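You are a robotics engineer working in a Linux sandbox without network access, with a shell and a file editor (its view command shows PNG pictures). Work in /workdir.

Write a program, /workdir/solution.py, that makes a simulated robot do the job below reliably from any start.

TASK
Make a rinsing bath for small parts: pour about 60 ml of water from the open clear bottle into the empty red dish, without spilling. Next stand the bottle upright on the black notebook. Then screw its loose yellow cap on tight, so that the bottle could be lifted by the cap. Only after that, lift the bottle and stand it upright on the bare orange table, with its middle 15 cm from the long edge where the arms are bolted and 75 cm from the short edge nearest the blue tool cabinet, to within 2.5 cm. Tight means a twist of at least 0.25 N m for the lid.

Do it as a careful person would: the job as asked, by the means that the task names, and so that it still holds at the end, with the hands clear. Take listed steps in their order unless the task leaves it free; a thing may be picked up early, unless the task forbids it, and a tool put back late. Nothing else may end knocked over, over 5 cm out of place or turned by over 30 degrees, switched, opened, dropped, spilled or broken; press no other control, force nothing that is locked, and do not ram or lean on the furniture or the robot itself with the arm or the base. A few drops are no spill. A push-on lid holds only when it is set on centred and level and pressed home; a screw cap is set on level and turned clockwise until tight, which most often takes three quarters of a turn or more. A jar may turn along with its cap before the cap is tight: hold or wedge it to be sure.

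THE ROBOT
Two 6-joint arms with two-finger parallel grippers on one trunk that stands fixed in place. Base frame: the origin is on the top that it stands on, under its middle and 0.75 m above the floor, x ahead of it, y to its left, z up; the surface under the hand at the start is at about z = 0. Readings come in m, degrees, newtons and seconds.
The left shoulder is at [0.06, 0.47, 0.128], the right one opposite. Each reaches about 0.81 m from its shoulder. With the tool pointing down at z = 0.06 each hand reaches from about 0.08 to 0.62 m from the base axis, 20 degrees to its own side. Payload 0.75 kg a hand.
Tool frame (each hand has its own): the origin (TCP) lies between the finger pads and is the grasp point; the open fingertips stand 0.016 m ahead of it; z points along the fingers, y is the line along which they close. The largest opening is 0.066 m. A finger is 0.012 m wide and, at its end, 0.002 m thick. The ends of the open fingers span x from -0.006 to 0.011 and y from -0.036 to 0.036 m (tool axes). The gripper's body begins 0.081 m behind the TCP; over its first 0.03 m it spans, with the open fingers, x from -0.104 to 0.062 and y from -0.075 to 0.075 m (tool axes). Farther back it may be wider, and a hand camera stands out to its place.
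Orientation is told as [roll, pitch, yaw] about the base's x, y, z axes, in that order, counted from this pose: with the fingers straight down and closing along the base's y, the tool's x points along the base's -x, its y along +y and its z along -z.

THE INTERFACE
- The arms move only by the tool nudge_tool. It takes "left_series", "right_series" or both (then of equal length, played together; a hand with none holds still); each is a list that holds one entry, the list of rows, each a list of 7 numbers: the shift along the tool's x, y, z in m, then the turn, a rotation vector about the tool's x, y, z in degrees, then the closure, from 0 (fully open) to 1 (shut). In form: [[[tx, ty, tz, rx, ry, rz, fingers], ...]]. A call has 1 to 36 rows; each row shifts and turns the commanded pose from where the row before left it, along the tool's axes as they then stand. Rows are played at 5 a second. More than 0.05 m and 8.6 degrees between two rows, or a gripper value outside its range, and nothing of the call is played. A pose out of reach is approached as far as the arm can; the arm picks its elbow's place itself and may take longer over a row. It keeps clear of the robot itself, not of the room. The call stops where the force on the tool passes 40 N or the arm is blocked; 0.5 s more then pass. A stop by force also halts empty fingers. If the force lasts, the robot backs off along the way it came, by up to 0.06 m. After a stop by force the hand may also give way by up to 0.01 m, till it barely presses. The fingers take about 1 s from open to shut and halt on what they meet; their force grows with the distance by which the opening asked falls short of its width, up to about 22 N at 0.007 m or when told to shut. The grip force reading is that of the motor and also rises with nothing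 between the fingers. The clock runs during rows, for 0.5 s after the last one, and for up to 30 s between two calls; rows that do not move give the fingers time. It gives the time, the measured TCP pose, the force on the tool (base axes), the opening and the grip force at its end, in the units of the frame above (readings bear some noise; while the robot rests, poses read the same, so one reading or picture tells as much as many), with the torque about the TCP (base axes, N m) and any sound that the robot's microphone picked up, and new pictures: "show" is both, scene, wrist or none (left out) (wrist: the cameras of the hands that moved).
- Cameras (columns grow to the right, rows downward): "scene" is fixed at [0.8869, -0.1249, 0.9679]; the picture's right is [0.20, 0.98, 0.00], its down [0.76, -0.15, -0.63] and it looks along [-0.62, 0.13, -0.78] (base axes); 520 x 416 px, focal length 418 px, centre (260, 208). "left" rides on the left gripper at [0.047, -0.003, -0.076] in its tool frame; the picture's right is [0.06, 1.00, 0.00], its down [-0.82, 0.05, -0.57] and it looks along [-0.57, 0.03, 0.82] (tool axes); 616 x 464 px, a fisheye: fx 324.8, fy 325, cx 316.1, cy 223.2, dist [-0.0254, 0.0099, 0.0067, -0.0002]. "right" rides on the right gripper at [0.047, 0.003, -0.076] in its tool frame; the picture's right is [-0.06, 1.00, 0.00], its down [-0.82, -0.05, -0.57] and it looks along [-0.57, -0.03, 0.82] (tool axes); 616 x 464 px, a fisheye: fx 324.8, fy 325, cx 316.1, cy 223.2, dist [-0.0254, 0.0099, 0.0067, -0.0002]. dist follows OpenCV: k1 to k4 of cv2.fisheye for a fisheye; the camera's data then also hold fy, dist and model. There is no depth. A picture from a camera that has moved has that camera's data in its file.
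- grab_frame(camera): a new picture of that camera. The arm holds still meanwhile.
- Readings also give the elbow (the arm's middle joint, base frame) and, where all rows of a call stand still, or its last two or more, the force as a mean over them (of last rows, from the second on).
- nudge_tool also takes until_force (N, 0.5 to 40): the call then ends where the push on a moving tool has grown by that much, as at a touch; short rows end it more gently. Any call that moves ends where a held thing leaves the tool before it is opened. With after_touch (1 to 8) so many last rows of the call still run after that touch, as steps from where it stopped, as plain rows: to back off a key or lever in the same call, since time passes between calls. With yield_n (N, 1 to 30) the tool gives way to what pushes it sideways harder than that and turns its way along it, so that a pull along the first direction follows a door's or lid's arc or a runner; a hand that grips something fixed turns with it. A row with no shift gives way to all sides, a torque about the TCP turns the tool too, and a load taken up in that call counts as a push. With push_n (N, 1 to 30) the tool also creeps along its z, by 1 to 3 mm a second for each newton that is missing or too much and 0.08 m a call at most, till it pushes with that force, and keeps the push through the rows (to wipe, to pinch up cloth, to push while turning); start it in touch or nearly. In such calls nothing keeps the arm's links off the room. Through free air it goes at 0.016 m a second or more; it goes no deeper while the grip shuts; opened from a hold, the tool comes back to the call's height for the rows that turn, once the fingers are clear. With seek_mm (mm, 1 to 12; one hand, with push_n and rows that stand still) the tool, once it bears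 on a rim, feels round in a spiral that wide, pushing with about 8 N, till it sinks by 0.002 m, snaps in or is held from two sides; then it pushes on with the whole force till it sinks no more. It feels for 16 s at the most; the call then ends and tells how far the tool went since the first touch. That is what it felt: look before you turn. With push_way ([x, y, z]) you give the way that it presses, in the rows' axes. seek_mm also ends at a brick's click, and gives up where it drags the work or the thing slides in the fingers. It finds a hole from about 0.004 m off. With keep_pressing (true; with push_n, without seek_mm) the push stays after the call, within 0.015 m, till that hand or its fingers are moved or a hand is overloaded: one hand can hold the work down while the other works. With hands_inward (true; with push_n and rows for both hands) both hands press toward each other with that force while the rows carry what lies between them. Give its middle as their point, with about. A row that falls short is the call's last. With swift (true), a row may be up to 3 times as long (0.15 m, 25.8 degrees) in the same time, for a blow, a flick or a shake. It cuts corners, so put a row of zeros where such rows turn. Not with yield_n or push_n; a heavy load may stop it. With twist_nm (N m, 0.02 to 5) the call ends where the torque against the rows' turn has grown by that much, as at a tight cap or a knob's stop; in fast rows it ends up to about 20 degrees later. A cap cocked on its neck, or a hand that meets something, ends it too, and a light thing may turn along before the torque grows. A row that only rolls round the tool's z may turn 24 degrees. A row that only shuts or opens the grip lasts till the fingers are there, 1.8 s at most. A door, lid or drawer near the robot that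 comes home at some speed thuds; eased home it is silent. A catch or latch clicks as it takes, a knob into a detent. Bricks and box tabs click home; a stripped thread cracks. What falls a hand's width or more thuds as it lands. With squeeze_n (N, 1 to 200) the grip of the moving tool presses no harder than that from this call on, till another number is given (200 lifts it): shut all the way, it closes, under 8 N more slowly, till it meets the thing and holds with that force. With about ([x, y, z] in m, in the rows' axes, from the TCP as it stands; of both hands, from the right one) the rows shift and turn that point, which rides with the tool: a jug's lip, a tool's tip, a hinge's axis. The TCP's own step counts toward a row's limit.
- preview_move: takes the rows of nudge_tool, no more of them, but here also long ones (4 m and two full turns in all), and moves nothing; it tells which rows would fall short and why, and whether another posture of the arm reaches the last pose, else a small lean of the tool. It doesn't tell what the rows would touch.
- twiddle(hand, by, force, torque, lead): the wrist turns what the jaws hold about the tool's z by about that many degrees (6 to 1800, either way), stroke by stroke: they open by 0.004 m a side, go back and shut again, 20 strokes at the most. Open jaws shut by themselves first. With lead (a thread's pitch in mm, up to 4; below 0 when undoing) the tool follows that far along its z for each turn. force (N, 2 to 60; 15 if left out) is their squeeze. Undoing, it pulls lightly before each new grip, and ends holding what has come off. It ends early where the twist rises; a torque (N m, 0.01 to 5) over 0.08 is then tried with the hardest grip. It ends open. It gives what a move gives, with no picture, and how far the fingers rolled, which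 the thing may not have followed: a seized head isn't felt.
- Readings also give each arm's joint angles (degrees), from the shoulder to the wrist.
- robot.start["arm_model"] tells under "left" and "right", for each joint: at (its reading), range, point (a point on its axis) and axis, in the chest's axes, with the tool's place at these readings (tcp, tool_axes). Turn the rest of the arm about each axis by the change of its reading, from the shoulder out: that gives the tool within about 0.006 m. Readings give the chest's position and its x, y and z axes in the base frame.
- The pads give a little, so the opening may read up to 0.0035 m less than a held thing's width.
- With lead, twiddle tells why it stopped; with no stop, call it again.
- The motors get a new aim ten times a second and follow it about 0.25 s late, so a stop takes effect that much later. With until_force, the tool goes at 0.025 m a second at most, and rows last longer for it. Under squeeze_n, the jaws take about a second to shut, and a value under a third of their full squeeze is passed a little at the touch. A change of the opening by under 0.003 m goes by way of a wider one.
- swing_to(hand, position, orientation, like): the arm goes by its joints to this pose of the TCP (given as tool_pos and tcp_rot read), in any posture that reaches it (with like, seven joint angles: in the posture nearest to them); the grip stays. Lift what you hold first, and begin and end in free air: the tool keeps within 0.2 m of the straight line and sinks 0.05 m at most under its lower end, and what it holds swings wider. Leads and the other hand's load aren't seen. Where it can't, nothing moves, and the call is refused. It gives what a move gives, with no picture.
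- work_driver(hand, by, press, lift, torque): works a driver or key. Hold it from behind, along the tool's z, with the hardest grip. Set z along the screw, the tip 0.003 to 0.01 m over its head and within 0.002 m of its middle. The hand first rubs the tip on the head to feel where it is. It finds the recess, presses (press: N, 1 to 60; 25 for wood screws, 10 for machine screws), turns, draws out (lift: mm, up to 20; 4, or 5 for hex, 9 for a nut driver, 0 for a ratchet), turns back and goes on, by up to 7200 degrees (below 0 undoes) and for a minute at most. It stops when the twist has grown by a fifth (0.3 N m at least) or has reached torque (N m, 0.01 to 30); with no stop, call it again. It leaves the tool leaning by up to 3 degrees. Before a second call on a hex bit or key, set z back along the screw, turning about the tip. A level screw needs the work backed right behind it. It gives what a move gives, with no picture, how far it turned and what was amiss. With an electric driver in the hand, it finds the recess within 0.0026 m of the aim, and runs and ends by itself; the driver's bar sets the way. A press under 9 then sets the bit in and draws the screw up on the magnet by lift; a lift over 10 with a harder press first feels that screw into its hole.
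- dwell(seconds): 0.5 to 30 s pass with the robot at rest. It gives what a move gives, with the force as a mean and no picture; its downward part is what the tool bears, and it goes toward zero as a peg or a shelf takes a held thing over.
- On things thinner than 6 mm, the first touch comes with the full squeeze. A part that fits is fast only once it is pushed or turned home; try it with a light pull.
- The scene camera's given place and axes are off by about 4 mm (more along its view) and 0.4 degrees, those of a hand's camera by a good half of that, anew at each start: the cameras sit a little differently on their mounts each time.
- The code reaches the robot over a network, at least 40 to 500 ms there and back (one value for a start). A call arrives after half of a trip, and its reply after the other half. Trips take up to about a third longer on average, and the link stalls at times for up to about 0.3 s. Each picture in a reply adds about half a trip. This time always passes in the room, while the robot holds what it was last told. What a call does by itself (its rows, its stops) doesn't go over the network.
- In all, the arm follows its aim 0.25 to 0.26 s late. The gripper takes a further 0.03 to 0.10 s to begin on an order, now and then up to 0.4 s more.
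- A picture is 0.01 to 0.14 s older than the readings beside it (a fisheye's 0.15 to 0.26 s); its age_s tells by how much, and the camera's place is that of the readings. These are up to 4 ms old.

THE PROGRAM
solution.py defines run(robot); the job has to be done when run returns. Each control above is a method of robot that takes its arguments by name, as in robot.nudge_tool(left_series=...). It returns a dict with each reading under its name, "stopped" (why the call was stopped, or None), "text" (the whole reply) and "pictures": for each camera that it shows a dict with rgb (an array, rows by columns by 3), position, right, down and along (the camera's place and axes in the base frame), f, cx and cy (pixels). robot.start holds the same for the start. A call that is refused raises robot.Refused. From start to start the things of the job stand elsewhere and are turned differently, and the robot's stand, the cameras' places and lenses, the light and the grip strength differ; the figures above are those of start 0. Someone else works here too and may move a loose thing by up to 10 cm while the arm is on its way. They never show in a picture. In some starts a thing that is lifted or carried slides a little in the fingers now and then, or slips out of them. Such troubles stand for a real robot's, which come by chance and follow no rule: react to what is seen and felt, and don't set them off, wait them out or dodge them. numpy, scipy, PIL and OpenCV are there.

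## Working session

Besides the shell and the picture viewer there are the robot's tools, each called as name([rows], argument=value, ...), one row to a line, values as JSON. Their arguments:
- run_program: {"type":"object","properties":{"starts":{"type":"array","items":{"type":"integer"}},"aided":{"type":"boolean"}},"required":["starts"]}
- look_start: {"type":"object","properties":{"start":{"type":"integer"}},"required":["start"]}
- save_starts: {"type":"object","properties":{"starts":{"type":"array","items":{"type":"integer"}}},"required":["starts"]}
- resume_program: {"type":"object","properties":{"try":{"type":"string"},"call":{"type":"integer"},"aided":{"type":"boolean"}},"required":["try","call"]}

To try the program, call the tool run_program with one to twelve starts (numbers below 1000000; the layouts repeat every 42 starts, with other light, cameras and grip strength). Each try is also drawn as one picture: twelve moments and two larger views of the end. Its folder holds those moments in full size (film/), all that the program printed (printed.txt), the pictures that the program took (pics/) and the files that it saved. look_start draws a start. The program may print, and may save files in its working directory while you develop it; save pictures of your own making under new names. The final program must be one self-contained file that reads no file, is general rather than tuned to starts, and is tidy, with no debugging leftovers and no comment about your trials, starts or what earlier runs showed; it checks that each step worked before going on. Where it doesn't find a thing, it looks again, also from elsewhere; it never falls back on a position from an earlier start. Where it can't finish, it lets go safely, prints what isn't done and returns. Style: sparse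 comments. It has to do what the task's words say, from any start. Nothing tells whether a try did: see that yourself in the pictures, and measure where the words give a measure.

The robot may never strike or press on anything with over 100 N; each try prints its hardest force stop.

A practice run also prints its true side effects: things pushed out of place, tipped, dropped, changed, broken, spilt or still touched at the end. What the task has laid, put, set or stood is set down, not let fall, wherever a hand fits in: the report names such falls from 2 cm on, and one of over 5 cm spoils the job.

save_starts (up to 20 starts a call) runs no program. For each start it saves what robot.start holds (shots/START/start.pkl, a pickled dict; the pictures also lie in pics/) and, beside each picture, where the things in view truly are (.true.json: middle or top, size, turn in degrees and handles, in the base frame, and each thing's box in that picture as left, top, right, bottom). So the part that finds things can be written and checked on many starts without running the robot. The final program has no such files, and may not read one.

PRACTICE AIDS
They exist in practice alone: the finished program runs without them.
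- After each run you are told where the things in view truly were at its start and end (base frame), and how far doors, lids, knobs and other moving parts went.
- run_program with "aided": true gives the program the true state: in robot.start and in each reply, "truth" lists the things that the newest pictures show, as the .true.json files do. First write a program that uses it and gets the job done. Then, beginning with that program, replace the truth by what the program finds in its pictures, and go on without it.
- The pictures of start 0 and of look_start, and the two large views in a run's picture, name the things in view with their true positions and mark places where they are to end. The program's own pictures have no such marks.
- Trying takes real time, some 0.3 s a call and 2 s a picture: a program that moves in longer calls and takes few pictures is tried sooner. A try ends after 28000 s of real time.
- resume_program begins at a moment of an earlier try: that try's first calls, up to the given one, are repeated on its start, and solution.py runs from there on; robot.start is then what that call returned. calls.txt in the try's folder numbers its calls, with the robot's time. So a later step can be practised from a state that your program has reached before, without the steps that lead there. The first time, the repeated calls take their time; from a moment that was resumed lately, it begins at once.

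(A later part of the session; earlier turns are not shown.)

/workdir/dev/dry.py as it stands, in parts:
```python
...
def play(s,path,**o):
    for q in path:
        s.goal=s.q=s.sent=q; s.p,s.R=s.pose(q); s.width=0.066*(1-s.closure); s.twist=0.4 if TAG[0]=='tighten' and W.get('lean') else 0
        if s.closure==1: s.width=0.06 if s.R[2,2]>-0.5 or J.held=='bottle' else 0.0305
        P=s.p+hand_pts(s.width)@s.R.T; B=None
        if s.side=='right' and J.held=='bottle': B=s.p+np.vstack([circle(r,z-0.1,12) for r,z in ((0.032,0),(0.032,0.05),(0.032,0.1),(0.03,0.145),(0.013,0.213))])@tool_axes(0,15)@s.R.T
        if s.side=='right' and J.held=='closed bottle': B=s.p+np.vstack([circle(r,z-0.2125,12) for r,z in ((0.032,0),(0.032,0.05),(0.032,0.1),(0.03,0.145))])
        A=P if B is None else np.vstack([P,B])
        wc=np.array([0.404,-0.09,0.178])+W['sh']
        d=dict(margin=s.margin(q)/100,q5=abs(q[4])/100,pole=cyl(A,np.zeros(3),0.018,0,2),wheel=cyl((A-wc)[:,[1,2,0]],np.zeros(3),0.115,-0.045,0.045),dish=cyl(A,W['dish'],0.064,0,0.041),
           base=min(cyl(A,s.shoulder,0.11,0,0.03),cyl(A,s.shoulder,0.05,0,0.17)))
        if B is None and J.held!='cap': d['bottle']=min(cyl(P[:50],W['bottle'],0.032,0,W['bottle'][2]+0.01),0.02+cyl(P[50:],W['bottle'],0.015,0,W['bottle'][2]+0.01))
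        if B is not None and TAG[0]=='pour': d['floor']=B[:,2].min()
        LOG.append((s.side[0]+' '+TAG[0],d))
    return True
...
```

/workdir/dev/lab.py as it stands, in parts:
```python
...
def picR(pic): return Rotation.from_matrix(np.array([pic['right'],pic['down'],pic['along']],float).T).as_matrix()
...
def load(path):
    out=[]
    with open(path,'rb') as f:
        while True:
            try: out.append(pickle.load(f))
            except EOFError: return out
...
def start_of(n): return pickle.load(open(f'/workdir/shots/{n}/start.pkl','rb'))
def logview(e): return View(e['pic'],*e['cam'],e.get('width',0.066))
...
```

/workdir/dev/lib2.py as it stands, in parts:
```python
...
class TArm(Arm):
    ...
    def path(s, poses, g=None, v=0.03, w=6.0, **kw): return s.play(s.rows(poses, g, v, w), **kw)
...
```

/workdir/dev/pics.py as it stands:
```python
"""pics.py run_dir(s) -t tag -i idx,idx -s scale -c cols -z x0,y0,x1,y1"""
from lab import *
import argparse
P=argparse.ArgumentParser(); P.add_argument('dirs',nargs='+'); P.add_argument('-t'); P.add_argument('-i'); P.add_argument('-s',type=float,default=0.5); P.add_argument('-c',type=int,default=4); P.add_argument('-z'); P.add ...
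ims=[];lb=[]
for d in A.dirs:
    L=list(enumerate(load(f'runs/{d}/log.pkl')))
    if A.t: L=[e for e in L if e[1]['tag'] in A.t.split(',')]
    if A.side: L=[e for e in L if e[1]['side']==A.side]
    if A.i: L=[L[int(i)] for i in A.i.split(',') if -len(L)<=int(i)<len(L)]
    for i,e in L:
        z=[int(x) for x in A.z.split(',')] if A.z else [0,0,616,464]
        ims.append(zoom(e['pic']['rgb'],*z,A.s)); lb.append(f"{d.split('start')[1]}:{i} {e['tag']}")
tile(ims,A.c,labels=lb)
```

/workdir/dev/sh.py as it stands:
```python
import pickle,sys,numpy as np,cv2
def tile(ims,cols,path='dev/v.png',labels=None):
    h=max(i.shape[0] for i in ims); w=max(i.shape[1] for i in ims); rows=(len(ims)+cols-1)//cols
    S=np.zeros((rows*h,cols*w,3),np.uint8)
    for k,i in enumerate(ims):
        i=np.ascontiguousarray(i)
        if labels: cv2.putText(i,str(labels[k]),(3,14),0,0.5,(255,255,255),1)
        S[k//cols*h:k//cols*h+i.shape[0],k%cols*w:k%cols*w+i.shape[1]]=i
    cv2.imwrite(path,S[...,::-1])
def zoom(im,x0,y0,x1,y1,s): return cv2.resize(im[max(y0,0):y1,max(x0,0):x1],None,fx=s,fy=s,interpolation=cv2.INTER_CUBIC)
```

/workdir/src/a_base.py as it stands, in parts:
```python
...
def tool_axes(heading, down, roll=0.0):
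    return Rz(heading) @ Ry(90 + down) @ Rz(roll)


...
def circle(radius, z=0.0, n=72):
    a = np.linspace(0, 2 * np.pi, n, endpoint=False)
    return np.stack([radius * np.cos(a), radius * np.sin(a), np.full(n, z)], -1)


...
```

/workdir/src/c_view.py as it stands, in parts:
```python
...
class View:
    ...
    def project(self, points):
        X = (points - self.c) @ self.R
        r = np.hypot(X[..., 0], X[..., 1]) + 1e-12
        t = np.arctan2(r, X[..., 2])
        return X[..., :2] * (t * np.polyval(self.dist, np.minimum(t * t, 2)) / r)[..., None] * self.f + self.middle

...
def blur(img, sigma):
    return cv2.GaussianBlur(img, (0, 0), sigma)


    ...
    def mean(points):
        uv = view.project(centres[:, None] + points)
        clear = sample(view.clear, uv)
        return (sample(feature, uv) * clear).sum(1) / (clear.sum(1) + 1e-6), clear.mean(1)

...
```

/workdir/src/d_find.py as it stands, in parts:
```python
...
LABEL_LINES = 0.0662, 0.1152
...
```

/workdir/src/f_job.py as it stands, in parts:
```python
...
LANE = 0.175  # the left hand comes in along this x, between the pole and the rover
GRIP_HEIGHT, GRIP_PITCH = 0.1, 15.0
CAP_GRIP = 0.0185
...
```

```bash
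cd /workdir; sed -n '/== stand/,$p' runs/024_start1/notes.txt | cut -c1-200 | tail -8; echo; sed -n '/== seat/,$p' runs/024_start7/notes.txt | cut -c1-170 | grep -v "^  \. 4" ; python dev/pics.py 024_start1 024_start7 -t "seat cap,screw,tighten" -i 6,7,8,9,-1 -s 0.5 -c 5
```

```text
  . 4 r t 339.5 p [ 0.3191 -0.2732  0.2602] e [ 0.  -0.3 -1.2] [-0.5  0.6  0.2] q [ 37.2  -6.8  91.8   3.4  94.7 219.1] F [5.0, 3.6, 5.8] Tz 0.02 w 0.0491 0.1 
  . 4 r t 341.1 p [ 0.3193 -0.2738  0.2582] e [-0.1  0.3  0.8] [-0.4  0.5  0.2] q [ 37.1  -6.8  92.2   3.4  94.5 219. ] F [5.2, 4.3, 6.2] Tz 0.01 w 0.0491 0.1 
  pic 45 right ('bottle', [0.314, -0.265, 0.125], 43.0, 0) ('lid', [0.314, -0.265, 0.229], 52.0, 0)
    cap top [ 0.319  -0.2735  0.2239] 0.62 0.82
  . 4 r t 343.1 p [ 0.3191 -0.2736  0.2578] e [-0.   0.2  1.2] [-0.4  0.5  0.2] q [ 37.1  -6.8  92.3   3.4  94.4 219. ] F [5.3, 4.4, 6.4] Tz -0.05 w 0.0491 0.0 
  pic 46 right ('bottle', [0.314, -0.265, 0.125], 43.0, 0) ('lid', [0.314, -0.265, 0.229], 52.0, 0)
    cap top [ 0.3192 -0.2736  0.2239] 0.62 0.64
  pic 47 right ('bottle', [0.314, -0.265, 0.125], 43.0, 0) ('lid', [0.314, -0.265, 0.229], 52.0, 0)

== seat cap
  . 22 r t 246.8 p [ 0.4793 -0.4073  0.2824] e [ 2.5 -5.   3.6] [-0.4 -0.5 -1.3] q [  8.3  16.2  59.1   1.1 108.4  78.8] F [-18.3, -3.0, -11.2] Tz 0.0 w 0.0306 22.9 
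  . 1 r t 247.6 p [ 0.4838 -0.4119  0.2862] e [-2.  -0.5 -0.2] [-0.3  0.2 -0.1] q [  7.7  16.9  57.4   0.9 108.8  79.4] F [-19.0, -2.4, -11.8] Tz 0.05 w 0.0306 22.7 
  pic 38 right ('bottle', [0.468, -0.409, 0.125], 35.0, 0) ('lid', [0.478, -0.411, 0.27], 118.0, 1)
    ring search [ 0.4757 -0.4123  0.2225] 0.042
    ring [ 0.4764 -0.4127  0.2225] 0.62 0.78
  . 1 r t 248.4 p [ 0.4829 -0.4122  0.2824] e [-6.6 -0.6  3.6] [-0.1 -0.3  0.1] q [  7.7  16.9  58.2   0.8 108.7  79.6] F [14.1, 1.3, 9.9] Tz 0.07 w 0.0306 22.8 
  . 1 r t 249.2 p [ 0.4829 -0.4121  0.2822] e [-6.5 -0.6  3.8] [-0.1 -0.3  0.1] q [  7.7  16.8  58.3   0.8 108.6  79.6] F [13.5, 2.2, 9.3] Tz 0.06 w 0.0306 23.0 
  pic 39 right ('bottle', [0.468, -0.409, 0.125], 35.0, 0) ('lid', [0.477, -0.411, 0.266], 118.0, 1)
    ring [ 0.4759 -0.4113  0.2273] 0.58 0.9
  . 16 r t 253.1 p [ 0.4828 -0.4125  0.2824] e [-6.4 -0.3  3.6] [-0.1 -0.3  0.7] q [  7.7  16.8  58.3   0.8 108.5 -39.8] F [5.1, 1.9, 3.4] Tz -0.06 w 0.0306 23.0 
  pic 40 right ('bottle', [0.468, -0.409, 0.125], 35.0, 0) ('lid', [0.477, -0.409, 0.266], -123.0, 1)
    ring [ 0.4755 -0.4129  0.2272] 0.61 0.89
  . 16 r t 257.0 p [ 0.4825 -0.4127  0.2825] e [-6.2 -0.1  3.5] [ 0.  -0.3  0.8] q [   7.7   16.8   58.3    0.6  108.7 -159.8] F [6.1, 1.8, 4.1] Tz -0.06 w 0.0306 22.8 
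  pic 41 right ('bottle', [0.468, -0.409, 0.125], 35.0, 0) ('lid', [0.475, -0.41, 0.266], -3.0, 2)
    ring [ 0.4769 -0.4122  0.2288] 0.32 1.0
pinpoint [ 0.4758 -0.4121  0.2254  0.0001] [0.0005]
  pic 42 right ('bottle', [0.468, -0.409, 0.126], 35.0, 0) ('lid', [0.468, -0.41, 0.243], -3.0, 3)
    ring [ 0.4765 -0.4127  0.2254] 0.33 1.0
off [ 0.74 -0.48 15.23]
  . 1 r t 262.1 p [ 0.4764 -0.4123  0.2573] e [ 0.3  0.1 -0.3] [-0.  -1.1  0.6] q [   7.8   14.6   66.4    0.8  103.5 -159.9] F [20.2, 2.6, 9.3] Tz -0.04 w 0.0306 23.0 
  . 1 r t 262.9 p [ 0.4764 -0.4123  0.2573] e [ 0.3  0.1 -1.9] [ 0.  -1.   0.6] q [   7.8   14.5   66.5    0.8  103.4 -159.9] F [14.0, 2.3, 6.1] Tz -0.03 w 0.0306 23.1 
  . 1 r t 263.7 p [ 0.4767 -0.4123  0.2547] e [-0.1  0.1 -0.8] [-0.  -1.1  0.6] q [   7.8   14.6   66.9    0.8  103.  -159.9] F [19.6, 3.2, 8.3] Tz -0.07 w 0.0306 23.3 
  . 1 r t 264.4 p [ 0.4767 -0.4124  0.2525] e [-0.   0.2 -0. ] [ 0.1 -1.3  0.6] q [   7.8   14.6   67.4    0.7  102.7 -159.9] F [18.6, 3.3, 8.7] Tz -0.02 w 0.0306 23.1 
  . 1 r t 265.2 p [ 0.477  -0.4124  0.2524] e [-0.4  0.2 -1.4] [ 0.  -1.   0.6] q [   7.8   14.5   67.5    0.8  102.4 -159.9] F [18.8, 3.2, 9.5] Tz -0.07 w 0.0306 23.0 
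  . 1 r t 266.0 p [ 0.4769 -0.4125  0.2495] e [-0.2  0.3 -0.1] [ 0.1 -1.2  0.6] q [   7.8   14.4   68.1    0.7  101.9 -159.9] F [20.8, 1.7, 8.3] Tz 0.0 w 0.0306 23.5 
  . 1 r t 266.7 p [ 0.4768 -0.4128  0.2486] e [-0.1  0.6 -0.7] [-0.  -1.1  0.6] q [   7.7   14.4   68.4    0.8  101.7 -160. ] F [20.0, 3.0, 8.3] Tz -0.01 w 0.0306 23.2 
  . 1 r t 267.5 p [ 0.4766 -0.4128  0.2486] e [ 0.1  0.6 -2.2] [ 0.  -1.   0.6] q [   7.8   14.3   68.6    0.8  101.6 -160. ] F [19.2, 2.9, 9.9] Tz -0.03 w 0.0306 23.1 
  . 1 r t 268.3 p [ 0.4756 -0.4131  0.2484] e [ 1.1  0.9 -3.4] [-0.  -0.8  0.6] q [   7.7   13.8   69.2    0.8  101.1 -160. ] F [17.6, 2.6, 10.3] Tz -0.01 w 0.0306 22.9 
  pic 43 right ('bottle', [0.466, -0.411, 0.126], 35.0, 1) ('lid', [0.467, -0.41, 0.232], -3.0, 1)
HEIGHT [-1.  -1.   4.4]
== screw
  . 2 r t 269.4 p [ 0.4751 -0.4131  0.2484] e [ 1.6  0.9 -3.4] [-0.1 -0.6  0.6] q [   7.7   13.6   69.6    0.8  100.8 -160. ] F [4.4, 0.4, 5.9] Tz 0.03 w 0.0306 22.8 
  . 8 r t 271.5 p [ 0.4755 -0.4118  0.2481] e [ 1.1 -0.4 -3.1] [-0.4 -0.4 -0.1] q [   7.8   13.5   69.7    1.   100.5 -120.6] F [10.9, 1.7, 9.3] Tz 0.05 w 0.0306 23.1 
  . 9 r t 273.9 p [ 0.4748 -0.4113  0.2478] e [ 1.8 -0.9 -2.8] [-0.4 -0.5 -0.2] q [  7.9  13.4  69.9   1.  100.4 -80.6] F [11.7, 2.2, 9.2] Tz 0.05 w 0.0306 23.1 
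  . 9 r t 276.3 p [ 0.4748 -0.4116  0.2476] e [ 1.8 -0.6 -2.6] [-0.4 -0.5 -0.4] q [  7.8  13.4  70.    1.1 100.4 -40.9] F [4.1, 1.3, 3.9] Tz 0.09 w 0.0306 23.0 
  . 9 r t 278.7 p [ 0.4743 -0.4124  0.2479] e [ 2.3  0.2 -2.9] [-0.2 -0.7 -0. ] q [  7.8  13.4  69.9   1.  100.7  -0.6] F [-4.7, 1.0, -2.1] Tz 0.03 w 0.0306 23.4 
  . 9 r t 281.1 p [ 0.4743 -0.4121  0.248 ] e [ 2.3 -0.1 -3. ] [-0.2 -0.7 -0.1] q [  7.8  13.5  69.8   0.9 100.8  39.4] F [-10.4, -1.1, -6.9] Tz 0.08 w 0.0306 23.0 
  . 9 r t 283.4 p [ 0.474  -0.4119  0.248 ] e [ 2.6 -0.3 -3.1] [-0.3 -0.8 -0.2] q [  7.8  13.5  69.8   1.1 100.9  79.3] F [-4.1, 0.4, -3.1] Tz 0.02 w 0.0306 22.8 
  . 9 r t 285.8 p [ 0.4741 -0.412   0.248 ] e [ 2.5 -0.2 -3.1] [-0.3 -0.8 -0.3] q [  7.8  13.5  69.8   1.  100.8 119.2] F [-4.4, 0.5, -3.4] Tz 0.08 w 0.0306 23.0 
  . 9 r t 288.2 p [ 0.4744 -0.4123  0.2479] e [ 2.2  0.1 -3. ] [-0.3 -0.8 -0.4] q [  7.8  13.6  69.7   1.  100.9 159.1] F [-8.5, -1.2, -6.8] Tz 0.01 w 0.0306 22.7 
  pic 44 right ('bottle', [0.463, -0.41, 0.126], -179.0, 2) ('lid', [0.466, -0.41, 0.231], 38.0, 2)
HEIGHT [-1.5 -0.8  3.9]
  . 2 r t 289.2 p [ 0.4744 -0.4129  0.2478] e [ 2.2  0.7 -2.8] [-0.1 -0.7  0. ] q [  7.7  13.5  69.9   0.8 100.7 159.4] F [2.2, -0.3, -5.1] Tz 0.01 w 0.0306 23.5 
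  . 1 r t 290.8 p [ 0.4743 -0.4129  0.2479] e [ 2.3  0.7 -2.9] [-0.1 -0.8  0. ] q [  7.8  13.5  69.8   0.8 100.8 159.5] F [1.4, 0.3, 0.2] Tz 0.03 w 0.0493 0.1 
== tighten
  . 36 r t 300.0 p [ 0.4701 -0.4143  0.2801] e [ 4.2  1.4 -7.7] [-0.2 -0.2  0.3] q [  7.6  13.5  63.6   0.8 106.5 236.8] F [-6.1, -0.1, -7.6] Tz -0.08 w 0.0493 0.0 
  . 6 r t 301.8 p [ 0.4701 -0.4145  0.2813] e [ 4.2  1.6 -9. ] [-0.2 -0.1  0.4] q [  7.6  13.5  63.4   0.8 106.6 189.7] F [2.6, 0.6, 0.0] Tz -0.06 w 0.0493 0.0 
  pic 45 right ('bottle', [0.467, -0.42, 0.125], 179.0, 0) ('lid', [0.467, -0.42, 0.231], 36.0, 0)
    cap top [ 0.4743 -0.4129  0.2293] 0.64 0.0
  pic 46 right ('bottle', [0.467, -0.42, 0.125], 179.0, 0) ('lid', [0.467, -0.42, 0.231], 36.0, 0)
```

View /workdir/dev/v.png

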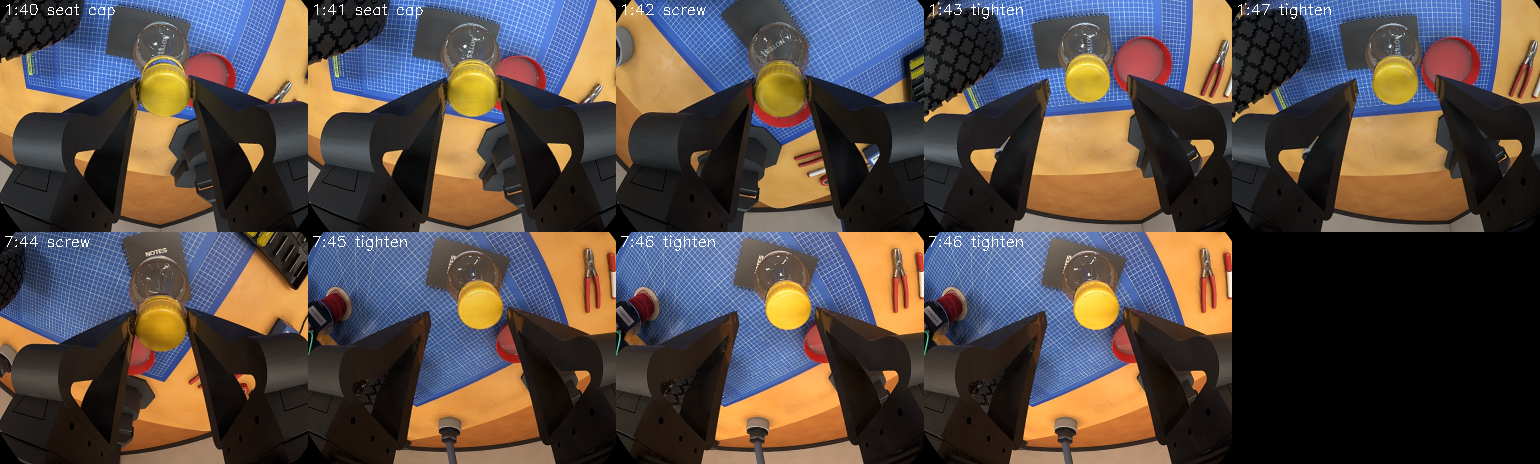

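```bash
cd /workdir; cat dev/exp5.py dev/exp6.py dev/exp13.py; python - <<'E'
import sys; sys.path.insert(0,'dev')
from lab import *
s=start_of(0); print(np.array(s['arm_model']['right']['range']))
E
```

```text
def pour_pose(lip, psi, tilt, D, gz):
    R = tool_R(psi, D + tilt); b = Rz(psi) @ Ry(tilt) @ UP; low = Rz(psi) @ Ry(tilt) @ [1, 0, 0]
    return lip - b * (0.213 - gz) - low * 0.011, R
def run(robot):
    a = Arm(robot, [0, 0.25, -0.79, -0.24, 2.7, -0.96], [0.0059, -0.0012, -0.0018])
    l = Arm(robot, side='left')
    b = np.array([0.052, -0.217, 0.0]); psi = 130; D = 15; gz = 0.10
    dish = np.array([0.252, -0.325, 0.0])
    a.play(a.arc(a.solve(dish + [0, -0.07, 0.1], tool_R(90, 85)))); a.grab(tag='dish')
    a.go(dish + [0, -0.09, 0.07], tool_R(90, 70)); a.grab(tag='dish')
    a.go(dish + [0, -0.07, 0.2], tool_R(90, 70))
    q = a.solve(b - way(psi) * 0.04 + UP * 0.19, tool_R(psi, D), np.array([40, -20, 150, 90, 80, -120.]))
    q1 = a.solve(b - way(psi) * 0.10 + UP * 0.27, tool_R(psi, 30), q)
    a.play(a.arc(q1))
    a.go(b - way(psi) * 0.04 + UP * 0.19, tool_R(psi, D)); a.settle()
    a.go(b + UP * 0.18, v=0.01); a.settle()
    a.go(b + UP * 0.145, v=0.008); a.settle(2)
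    a.go(b + UP * gz, v=0.006)
    a.grip(1)
    a.go(b + UP * (gz + 0.08), v=0.01); a.settle()
    psi = 110
    lip = dish - way(psi) * 0.015 + UP * 0.11
    p, R = pour_pose(lip, psi, 80, D, gz)
    ps = [(np.r_[p[:2], 0.19], tool_R(psi, D + 20))]
    at = lambda t: pour_pose(lip + UP * 0.213 * (np.cos(np.radians(t)) - np.cos(np.radians(78))) * (1 if t < 78 else 0.3), psi, t, D, gz)
    for t in (40, 55, 62, 70): ps.append(at(t))
    a.play(a.line(ps, 0.015, 3)); a.settle(); a.grab(tag='t70')
    l.play(l.arc(l.solve([0.2, -0.05, 0.3], tool_R(-80, 70))))
    l.go([0.19, -0.16, 0.14], tool_R(-75, 55)); l.say('left')
    a.grab('left')
    for t in np.arange(76, 88.1, 1.0):
        a.go(*at(t), w=1); a.say(f'tilt {t:.1f}'); a.grab('left')
        a.dwell(3); a.say('dwell'); a.grab(tag=f'r{t}b'); a.grab('left')
    a.grab('scene')
    a.play(a.line(ps[-1:], 0.015, 3)); a.settle(); a.grab(tag='t70'); a.grab('left')
    l.go([0.2, -0.05, 0.3], tool_R(-80, 70))
    a.play(a.line(ps[::-1], 0.015, 3)); a.say('up'); a.grab(tag='up')
    nb = np.array([0.454, -0.32, 0.019]); psi = 80
    a.go(nb + UP * (gz + 0.04), tool_R(psi, D), v=0.015, w=3); a.settle(); a.grab(tag='over nb')
    a.go(nb + UP * (gz - 0.004), v=0.003); a.say('set')
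    a.grip(0); a.say('open')
    a.go(nb + UP * 0.19, v=0.008); a.say('off'); a.go(nb - way(psi) * 0.06 + UP * 0.21)
    a.go(dish + [0, -0.07, 0.1], tool_R(90, 85)); a.grab(tag='dish')
    a.go(dish + [0, -0.09, 0.07], tool_R(90, 70)); a.grab(tag='dish')

def tr(a, name):
    return next(t for t in a.grab('scene')['truth'] if t['name'] == name)
def run(robot):
    a = Arm(robot, [0, 0.25, -0.79, -0.24, 2.7, -0.96], [0.0059, -0.0012, -0.0018]); a.say('start')
    c = np.array([0.08, -0.3, 0.0])
    a.go([0.2, -0.33, 0.15], tool_R(50, 90))
    a.go(c + UP * 0.10, tool_R(83, 90)); a.settle(); a.grab(tag='cap far')
    a.go(c + UP * 0.04, v=0.01); a.settle(); a.grab(tag='cap near')
    a.go(c + UP * 0.019, v=0.005); a.settle(); a.grab(tag='cap at')
    a.grip(1); a.say('shut'); a.grab(tag='shut')
    a.go(c + UP * 0.12, v=0.02); a.grab(tag='lifted')
    b = np.array([0.458, -0.312, 0.232])
    a.go([0.25, -0.33, 0.32], tool_R(40, 90)); a.go(b + UP * 0.06, tool_R(21, 90)); a.settle(); a.grab(tag='over')
    q = a.aq.copy(); q[5] = -150; a.play(a.arc(q)); a.settle(); a.grab(tag='over')
    a.go(b + UP * 0.03, v=0.005); a.settle(3); a.grab(tag='near')
    a.go(b + UP * 0.021, v=0.003); a.settle(3); a.grab(tag='nearer')
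    a.play([a.aq] * 5, push_n=6); a.say('push'); a.grab(tag='push')
    for k in range(10):
        d = robot.nudge_tool(right_series=[[[0, 0, 0, 0, 0, 6, 1]] * 5], push_n=10 if k < 4 else 22, twist_nm=0.35, keep_pressing=True); a.take(d); a.say(f'turn {k}'); a.grab(tag='turn')

KP = np.array([100, 200, 400, 30, 60, 10.4])
def run(robot):
    a = Arm(robot, [0, 0.25, -0.79, -0.24, 2.7, -0.96], [0.0059, -0.0012, -0.0018]); a.say('start'); a.g = 0.25
    AX = np.array([-0.0008, -0.0014, 0.0155 + 0.016])
    q = a.solve(a.p + UP * 0.022, tool_R(180, 90), np.r_[a.aq[:5], -150]); q[5] = -155
    a.play(a.arc(q, w=8)); a.settle(2)
    for k in range(5):
        c = look2(a, 'centre'); e = c - a.p - a.R @ AX
        if np.linalg.norm(e[:2]) < 0.0006 and abs(e[2]) < 0.001: break
        q = a.solve(a.aim[0] + e * (0.8 if k else 1), a.aim[1]); qb = a.solve(a.aim[0] + e + UP * 0.012 + way(110) * 0.004, a.aim[1])
        a.play([qb, qb, (qb + q) / 2, q]); a.say('moved')
    a.grip(0.65); a.say('shut'); a.grab(tag='shut')
    a.go(a.aim[0] - UP * 0.004, v=0.002); a.say('down'); a.grab(tag='down')
    z0 = a.p[2]; c0 = a.corr.copy(); p0 = a.p.copy()
    push = np.degrees(a.kin.jac(a.q)[2] * -1 / KP); note('push', push)
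    def press(P):
        a.corr = c0 + push * P; a.play([a.aq] * 2); note('drift', np.round((a.p - p0) * 1000, 1)); a.say(f'press {P}')
    def turn(d):
        q = a.aq.copy(); q[5] += d; a.play(a.arc(q, w=3)); note('drift', np.round((a.p - p0) * 1000, 1)); a.say('turn'); a.grab(tag='turn')
    for P in (12, 20, 26, 32, 38, 44):
        press(P)
        if a.d['stopped']: break
        turn(15)
        if a.d['stopped']: break
        turn(15)
        if a.p[2] < z0 - 0.009 or a.d['stopped']: break
    a.corr = c0; a.go(a.aim[0] + UP * 0.02); a.grip(0.25); a.say('open'); look2(a, 'end')
[[-175.  175.]
 [-104.   70.]
 [   0.    0.]
 [   2.  178.]
 [-175.  175.]
 [-105.  126.]
 [-175.  175.]]
```

```bash
cd /workdir; for r in 022_start0 022_start13 022_start5 023_start0 023_start5; do echo $r; sed -n '/== take bottle/,$p' runs/$r/notes.txt | grep -E "pic|w 0.05" | cut -c1-175 | head -12; done; python - <<'E'
import sys; sys.path.insert(0,'dev')
from lab import *
for r in ('012_start0','011_start0'):
    L=load(f'runs/{r}/log.pkl')
    for e in L[:14]:
        t=[t for t in (e.get('truth') or e['d'].get('truth') or []) if t['name']=='water bottle']
        print(r,e.get('tag'),e['p'],[(x['centre'],x.get('tilt')) for x in t], e['d']['right_width'])
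E
```

```text
022_start0
  pic 11 right ('bottle', [0.052, -0.217, 0.107], 144.0, 0) ('lid', [0.08, -0.3, 0.007], -90.0, 0)
  pic 12 right ('bottle', [0.052, -0.217, 0.107], 144.0, 0) ('lid', [0.08, -0.3, 0.007], -90.0, 0)
022_start13
  pic 11 right ('bottle', [0.01, -0.17, 0.107], 26.0, 0) ('lid', [0.08, -0.3, 0.007], -90.0, 0)
  pic 12 right ('bottle', [0.01, -0.17, 0.107], 26.0, 0) ('lid', [0.08, -0.3, 0.007], -90.0, 0)
022_start5
  pic 11 right ('bottle', [0.119, -0.184, 0.107], -64.0, 0) ('lid', [0.08, -0.3, 0.007], -90.0, 0)
  pic 12 right ('bottle', [0.119, -0.184, 0.107], -64.0, 0) ('lid', [0.08, -0.3, 0.007], -90.0, 0)
023_start0
  pic 11 right ('bottle', [0.052, -0.217, 0.107], 144.0, 0) ('lid', [0.08, -0.3, 0.007], -90.0, 0)
  pic 12 right ('bottle', [0.052, -0.217, 0.107], 144.0, 0) ('lid', [0.08, -0.3, 0.007], -90.0, 0)
  . 1 r t 71.3 p [ 0.0461 -0.2169  0.0993] e [-1.2 -0.4  0.7] [ 0.1  0.  -0. ] q [  43.6   -1.4  159.4   84.2   73.8 -155.9] F [0.0, 4.2, 4.5] Tz -0.02 w 0.0593 21.4 
  pic 13 right ('bottle', [0.053, -0.217, 0.107], 143.0, 0) ('lid', [0.08, -0.3, 0.007], -90.0, 0)
  . 8 r t 74.7 p [ 0.0451 -0.2177  0.1682] e [-0.2  0.4 11.8] [ 1.9 -0.9  0. ] q [  43.8  -21.   154.7   78.2   77.2 -129.3] F [-1.3, 3.4, -13.9] Tz -0.42 w 0.0593 21.8 
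  pic 14 right ('bottle', [0.052, -0.217, 0.176], 143.0, 2) ('lid', [0.08, -0.3, 0.007], -90.0, 0)
  . 24 r t 81.2 p [ 0.2909 -0.4397  0.1701] e [ 2.9 -1.7  4.5] [-1.4 -0.8 -0.1] q [ -23.4    3.   119.1   38.7  104.9 -141.5] F [-9.2, 6.9, -4.7] Tz -0.32 w 0.0593 21.3 
  . 10 r t 84.2 p [ 0.2937 -0.4407  0.1406] e [ 0.2 -0.6  8.1] [-1.7 -2.4 -0.3] q [ -13.4   -8.1  122.7   24.4   85.7 -131.6] F [12.3, -4.0, -3.3] Tz 0.16 w 0.0593 21.3 
  . 8 r t 86.7 p [ 0.2904 -0.4402  0.1066] e [ 3.4 -1.2  8.8] [-1.  -3.  -0.2] q [   1.   -14.9  130.5    7.9   68.1 -114.6] F [13.7, -0.6, -3.1] Tz 0.03 w 0.0593 22.1 
  . 1 r t 87.9 p [ 0.2927 -0.4405  0.1145] e [ 1.2 -0.8  0.9] [ 0.3 -0.  -0.3] q [   1.9  -17.2  130.7    6.6   67.2 -113.2] F [11.8, -1.8, -2.6] Tz 0.01 w 0.0593 21.5 
  . 1 r t 89.1 p [ 0.2928 -0.4419  0.1143] e [1.1 0.5 1.1] [ 0.3 -0.  -0.1] q [   1.6  -17.2  130.7    6.5   67.1 -113.3] F [7.7, 1.6, -4.4] Tz 0.06 w 0.0593 22.2 
  pic 15 right ('bottle', [0.297, -0.436, 0.116], 139.0, 68) ('lid', [0.08, -0.3, 0.007], -90.0, 0)
023_start5
  pic 11 right ('bottle', [0.119, -0.184, 0.107], -64.0, 0) ('lid', [0.08, -0.3, 0.007], -90.0, 0)
  pic 12 right ('bottle', [0.119, -0.184, 0.107], -64.0, 0) ('lid', [0.08, -0.3, 0.007], -90.0, 0)
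  . 1 r t 67.4 p [ 0.1262 -0.1859  0.0987] e [-2.  -0.8  1.3] [ 0.2 -0.2  0.5] q [  36.1    2.5  154.7   93.8   72.7 -156.1] F [-0.8, -1.1, 5.9] Tz 0.06 w 0.0594 23.4 
  pic 13 right ('bottle', [0.121, -0.183, 0.107], -63.0, 0) ('lid', [0.08, -0.3, 0.007], -90.0, 0)
  . 8 r t 70.9 p [ 0.1231 -0.1889  0.1684] e [ 1.   2.2 11.6] [ 1.6 -1.4  0.3] q [  36.   -15.8  150.8   85.7   73.1 -131. ] F [-2.3, -0.1, -11.7] Tz -0.35 w 0.0596 23.3 
  pic 14 right ('bottle', [0.116, -0.186, 0.138], -55.0, 3) ('lid', [0.08, -0.3, 0.007], -90.0, 0)
  . 28 r t 77.9 p [ 0.2708 -0.5442  0.1727] e [ 0.7 -4.2  1.9] [-1.3  0.   0.5] q [ -50.8    1.6  120.7   39.2  107.7 -144.1] F [-7.0, 10.6, -5.1] Tz -0.32 w 0.0597 22.7 
  . 10 r t 80.8 p [ 0.2722 -0.5452  0.1476] e [-0.7 -3.2  1.1] [-2.4 -0.5  0.5] q [ -41.   -10.7  124.3   25.8   88.9 -134. ] F [6.4, -7.6, 7.1] Tz 0.07 w 0.0597 23.6 
  pic 15 right ('bottle', [0.273, -0.538, 0.116], -76.0, 9) ('lid', [0.08, -0.3, 0.007], -90.0, 0)Traceback (most recent call last):
  File "<stdin>", line 6, in <module>
AttributeError: 'list' object has no attribute 'get'
```

```bash
cd /workdir; cat > dev/torque.py <<'E'
import numpy as np
g=np.stack(np.meshgrid(np.arange(-.031,.031,.001),np.arange(-.031,.031,.001),np.arange(0.002,.213,.001),indexing='ij'),-1).reshape(-1,3)
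r=np.interp(g[:,2],[0,.14,.165,.19,.213],[.0305,.0305,.024,.012,.0108]); g=g[np.hypot(g[:,0],g[:,1])<r]; print(len(g)/1000,'ml')
for ml in (330,270):
  for t in (0,15,30,45,60,68,75,80,84):
    a=np.radians(t); h=g[:,2]*np.cos(a)-g[:,0]*np.sin(a); i=np.argsort(h)[:ml*1000]; c=g[i].mean(0); m=ml/1000
    c=(c*m+np.array([0,0,0.1])*0.022)/(m+.022)
    print(ml,t,c.round(3),'lip above water',round(0.213*np.cos(a)-0.0108*np.sin(a)-h[i].max(),4),[round((m+.022)*9.81*((gh-c[2])*np.sin(a)-c[0]*np.cos(a)),3) for gh in (0.065,0.07,0.075,0.08,0.09,0.1)])
E
python dev/torque.py; sed -i 's/^GRIP_HEIGHT, GRIP_PITCH = 0.1, 15.0/GRIP_HEIGHT, GRIP_PITCH = 0.076, 15.0/' src/f_job.py; sed -i 's/circle(r,z-0.1,12)/circle(r,z-GRIP_HEIGHT,12)/' dev/dry.py; python dev/dry.py | tail -14
```

```text
500.447 ml
330 0 [-0.    0.    0.06] lip above water 0.099 [np.float64(0.0), np.float64(0.0), np.float64(0.0), np.float64(0.0), np.float64(0.0), np.float64(0.0)]
330 15 [0.001 0.    0.06 ] lip above water 0.0928 [np.float64(0.002), np.float64(0.007), np.float64(0.011), np.float64(0.016), np.float64(0.025), np.float64(0.034)]
330 30 [ 0.001 -0.     0.061] lip above water 0.0803 [np.float64(0.004), np.float64(0.013), np.float64(0.021), np.float64(0.03), np.float64(0.047), np.float64(0.064)]
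330 45 [ 0.002 -0.     0.061] lip above water 0.0624 [np.float64(0.004), np.float64(0.016), np.float64(0.028), np.float64(0.041), np.float64(0.065), np.float64(0.089)]
330 60 [ 0.003 -0.     0.063] lip above water 0.0397 [np.float64(0.0), np.float64(0.015), np.float64(0.03), np.float64(0.045), np.float64(0.075), np.float64(0.105)]
330 68 [ 0.004 -0.     0.065] lip above water 0.026 [np.float64(-0.006), np.float64(0.01), np.float64(0.026), np.float64(0.042), np.float64(0.074), np.float64(0.106)]
330 75 [0.005 0.    0.069] lip above water 0.0128 [np.float64(-0.019), np.float64(-0.002), np.float64(0.015), np.float64(0.031), np.float64(0.065), np.float64(0.098)]
330 80 [ 0.007 -0.     0.074] lip above water 0.0025 [np.float64(-0.036), np.float64(-0.019), np.float64(-0.002), np.float64(0.015), np.float64(0.049), np.float64(0.083)]
330 84 [0.007 0.    0.08 ] lip above water -0.0057 [np.float64(-0.056), np.float64(-0.039), np.float64(-0.021), np.float64(-0.004), np.float64(0.03), np.float64(0.064)]
270 0 [-0.     0.     0.051] lip above water 0.119 [np.float64(0.0), np.float64(0.0), np.float64(0.0), np.float64(0.0), np.float64(0.0), np.float64(0.0)]
270 15 [0.001 0.    0.052] lip above water 0.1126 [np.float64(0.008), np.float64(0.012), np.float64(0.016), np.float64(0.019), np.float64(0.027), np.float64(0.034)]
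270 30 [0.001 0.    0.052] lip above water 0.098 [np.float64(0.015), np.float64(0.023), np.float64(0.03), np.float64(0.037), np.float64(0.051), np.float64(0.066)]
270 45 [ 0.002 -0.     0.053] lip above water 0.0765 [np.float64(0.02), np.float64(0.03), np.float64(0.04), np.float64(0.051), np.float64(0.071), np.float64(0.091)]
270 60 [0.004 0.    0.055] lip above water 0.0504 [np.float64(0.019), np.float64(0.031), np.float64(0.044), np.float64(0.056), np.float64(0.081), np.float64(0.106)]
270 68 [0.006 0.    0.058] lip above water 0.0345 [np.float64(0.012), np.float64(0.025), np.float64(0.038), np.float64(0.052), np.float64(0.078), np.float64(0.105)]
270 75 [ 0.008 -0.     0.064] lip above water 0.0195 [np.float64(-0.004), np.float64(0.01), np.float64(0.024), np.float64(0.038), np.float64(0.065), np.float64(0.093)]
270 80 [0.009 0.    0.071] lip above water 0.0085 [np.float64(-0.021), np.float64(-0.007), np.float64(0.007), np.float64(0.021), np.float64(0.049), np.float64(0.077)]
270 84 [ 0.01  -0.     0.077] lip above water -0.0001 [np.float64(-0.038), np.float64(-0.024), np.float64(-0.01), np.float64(0.005), np.float64(0.033), np.float64(0.061)]
r survey           margin 2.0(0) q5 107.7(22) pole 10.6(1) wheel 10.6(9) dish 23.2(0) base 17.5(0) bottle 11.5(8)
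r locate notebook  margin 2.3(20) q5 89.6(35) pole 9.8(1) wheel 12.6(8) dish 27.1(33) base 23.9(35) bottle 13.8(8)
r locate dish      margin 7.2(25) q5 95.4(35) pole 21.4(23) wheel 11.3(33) dish 26.6(35) base 20.3(41) bottle 17.2(4)
r locate bottle    margin 7.1(25) q5 58.1(5) pole 3.4(2) wheel 11.5(11) dish 22.7(1) base 15.8(20) bottle 8.2(18)
r take bottle      margin 8.4(37) q5 61.8(16) pole 4.4(2) wheel 6.4(11) dish -0.4(4) base 1.5(0) bottle 1.9(11)
r pour             margin 17.8(41) q5 61.1(0) pole 7.5(20) wheel 5.0(37) dish 3.4(13) base 4.8(7) floor 5.2(18)
l pour             margin 5.0(1) q5 34.1(23) pole 4.6(12) wheel 4.0(23) dish 10.9(20) base 22.9(26) bottle -3.1(17)
r stand bottle     margin 18.5(20) q5 59.4(5) pole 35.1(23) wheel 2.0(8) dish 1.5(10) base 5.4(20) bottle 2.7(15)
r locate cap       margin 3.3(9) q5 63.5(5) pole 9.1(1) wheel 12.7(11) dish 25.1(35) base 20.2(3) bottle 10.1(20)
r take cap         margin 9.4(9) q5 44.1(18) pole 10.6(25) wheel 16.7(2) dish 3.9(8) base 2.4(9) bottle 11.9(1)
r seat cap         margin 15.0(19) q5 91.8(20) pole 8.0(28) wheel 3.5(8) dish 19.2(1) base 16.6(24)
r screw            margin 15.0(0) q5 91.8(20) pole 26.2(1) wheel 3.4(8) dish 19.1(1) base 19.6(20)
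r tighten          margin 5.0(1) q5 93.0(20) pole 25.9(1) wheel 3.7(8) dish 19.9(1) base 20.2(20) bottle 2.3(16)
r carry            margin 7.2(4) q5 84.9(18) pole 6.1(22) wheel 1.9(8) dish 2.8(1) base 7.3(7) bottle 2.4(25)
```

```bash
cd /workdir; python - <<'E'
import sys; sys.path.insert(0,'dev')
from lab import *
import json
ims=[];lb=[]
for n in range(0,42,2):
    s=start_of(n); pic=s['pictures']['scene']
    R=picR(pic); c=np.array(pic['position']); X=(np.array([0.28,-0.3,0.05])-c)@R; u,v=(X[:2]/X[2]*pic['f']+[pic['cx'],pic['cy']]).astype(int)
    im=np.pad(pic['rgb'],((150,150),(150,150),(0,0)))[v+150-100:v+150+100,u+150-110:u+150+110]
    ims.append(np.ascontiguousarray(im)); lb.append(f"{n} {c.round(1)}")
tile(ims,7,labels=lb)
E
```

```text
(no output)
```

View /workdir/dev/v.png

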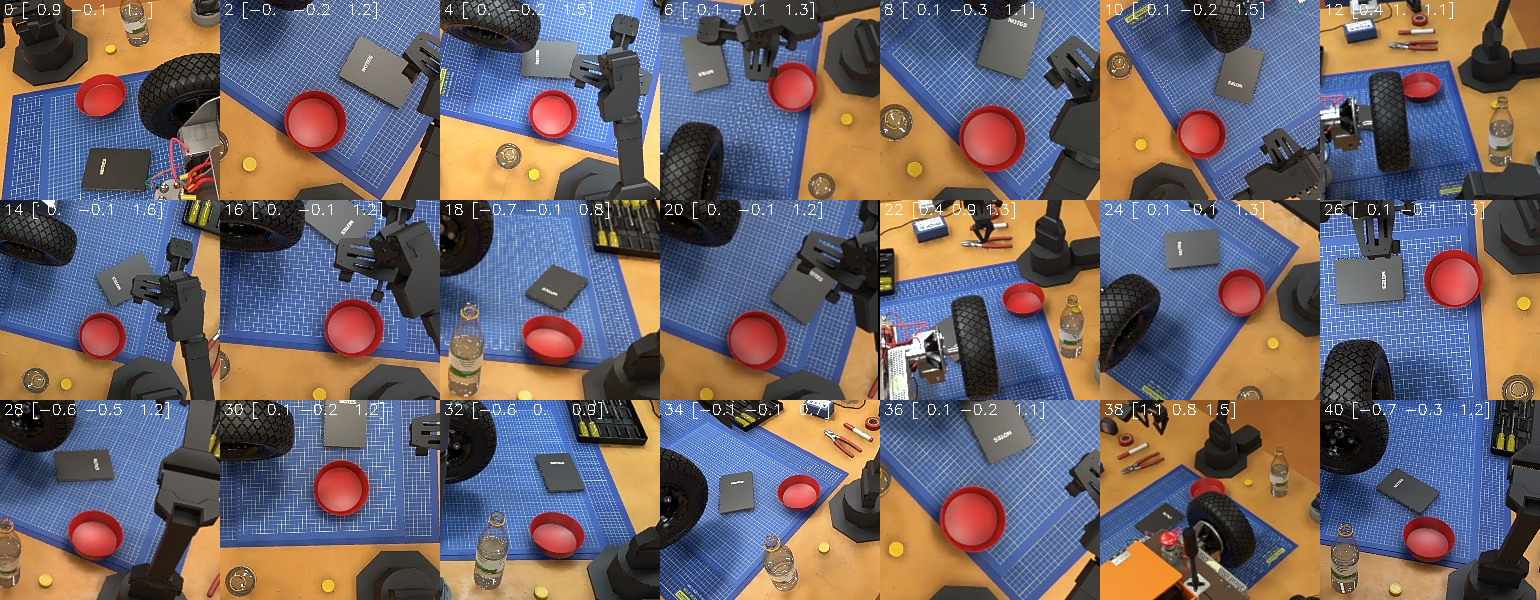

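```bash
cd /workdir; cat > dev/h1.py <<'E'
from lab import *
import lab
def label_pose(view, grip, axes, guess):
    """Pose of a held bottle in the plane of the fingers"""
    r, g, b = cv2.split(blur(view.img, 1.2) + 5)
    green = np.log(g / np.maximum(r, b))
    return green
ims=[];lb=[]
for r,idx in (('024_start0',(13,15,31)),('024_start7',(13,15,25,26)),('023_start5',(13,14,15)),('024_start1',(13,15,23,24))):
    L=load(f'runs/{r}/log.pkl')
    for i in idx:
        e=L[i]; v=logview(e)
        A=e['R']@tool_axes(0,15).T
        t=[t for t in e['truth'] if t['name']=='water bottle'][0]
        im=e['pic']['rgb'].copy()
        for z in LABEL_LINES+(0.06,0.07):
            a=np.radians(np.linspace(110,250,29)); P=np.stack([0.031*np.cos(a),0.031*np.sin(a),z-0.1+0*a],1)
            for p in v.project(e['p']+P@A.T): cv2.circle(im,(int(p[0]),int(p[1])),2,(255,0,0),-1)
        ims.append(zoom(im,120,0,500,464,0.55)); lb.append(f"{i} tool {np.degrees(np.arccos(A[2,2])):.0f} true {t.get('tilt')}")
tile(ims,7,labels=lb)
E
cd dev; sed -i "s#runs/{r}#/workdir/runs/{r}#" h1.py; cd ..; python dev/h1.py
```

```text
(no output)
```

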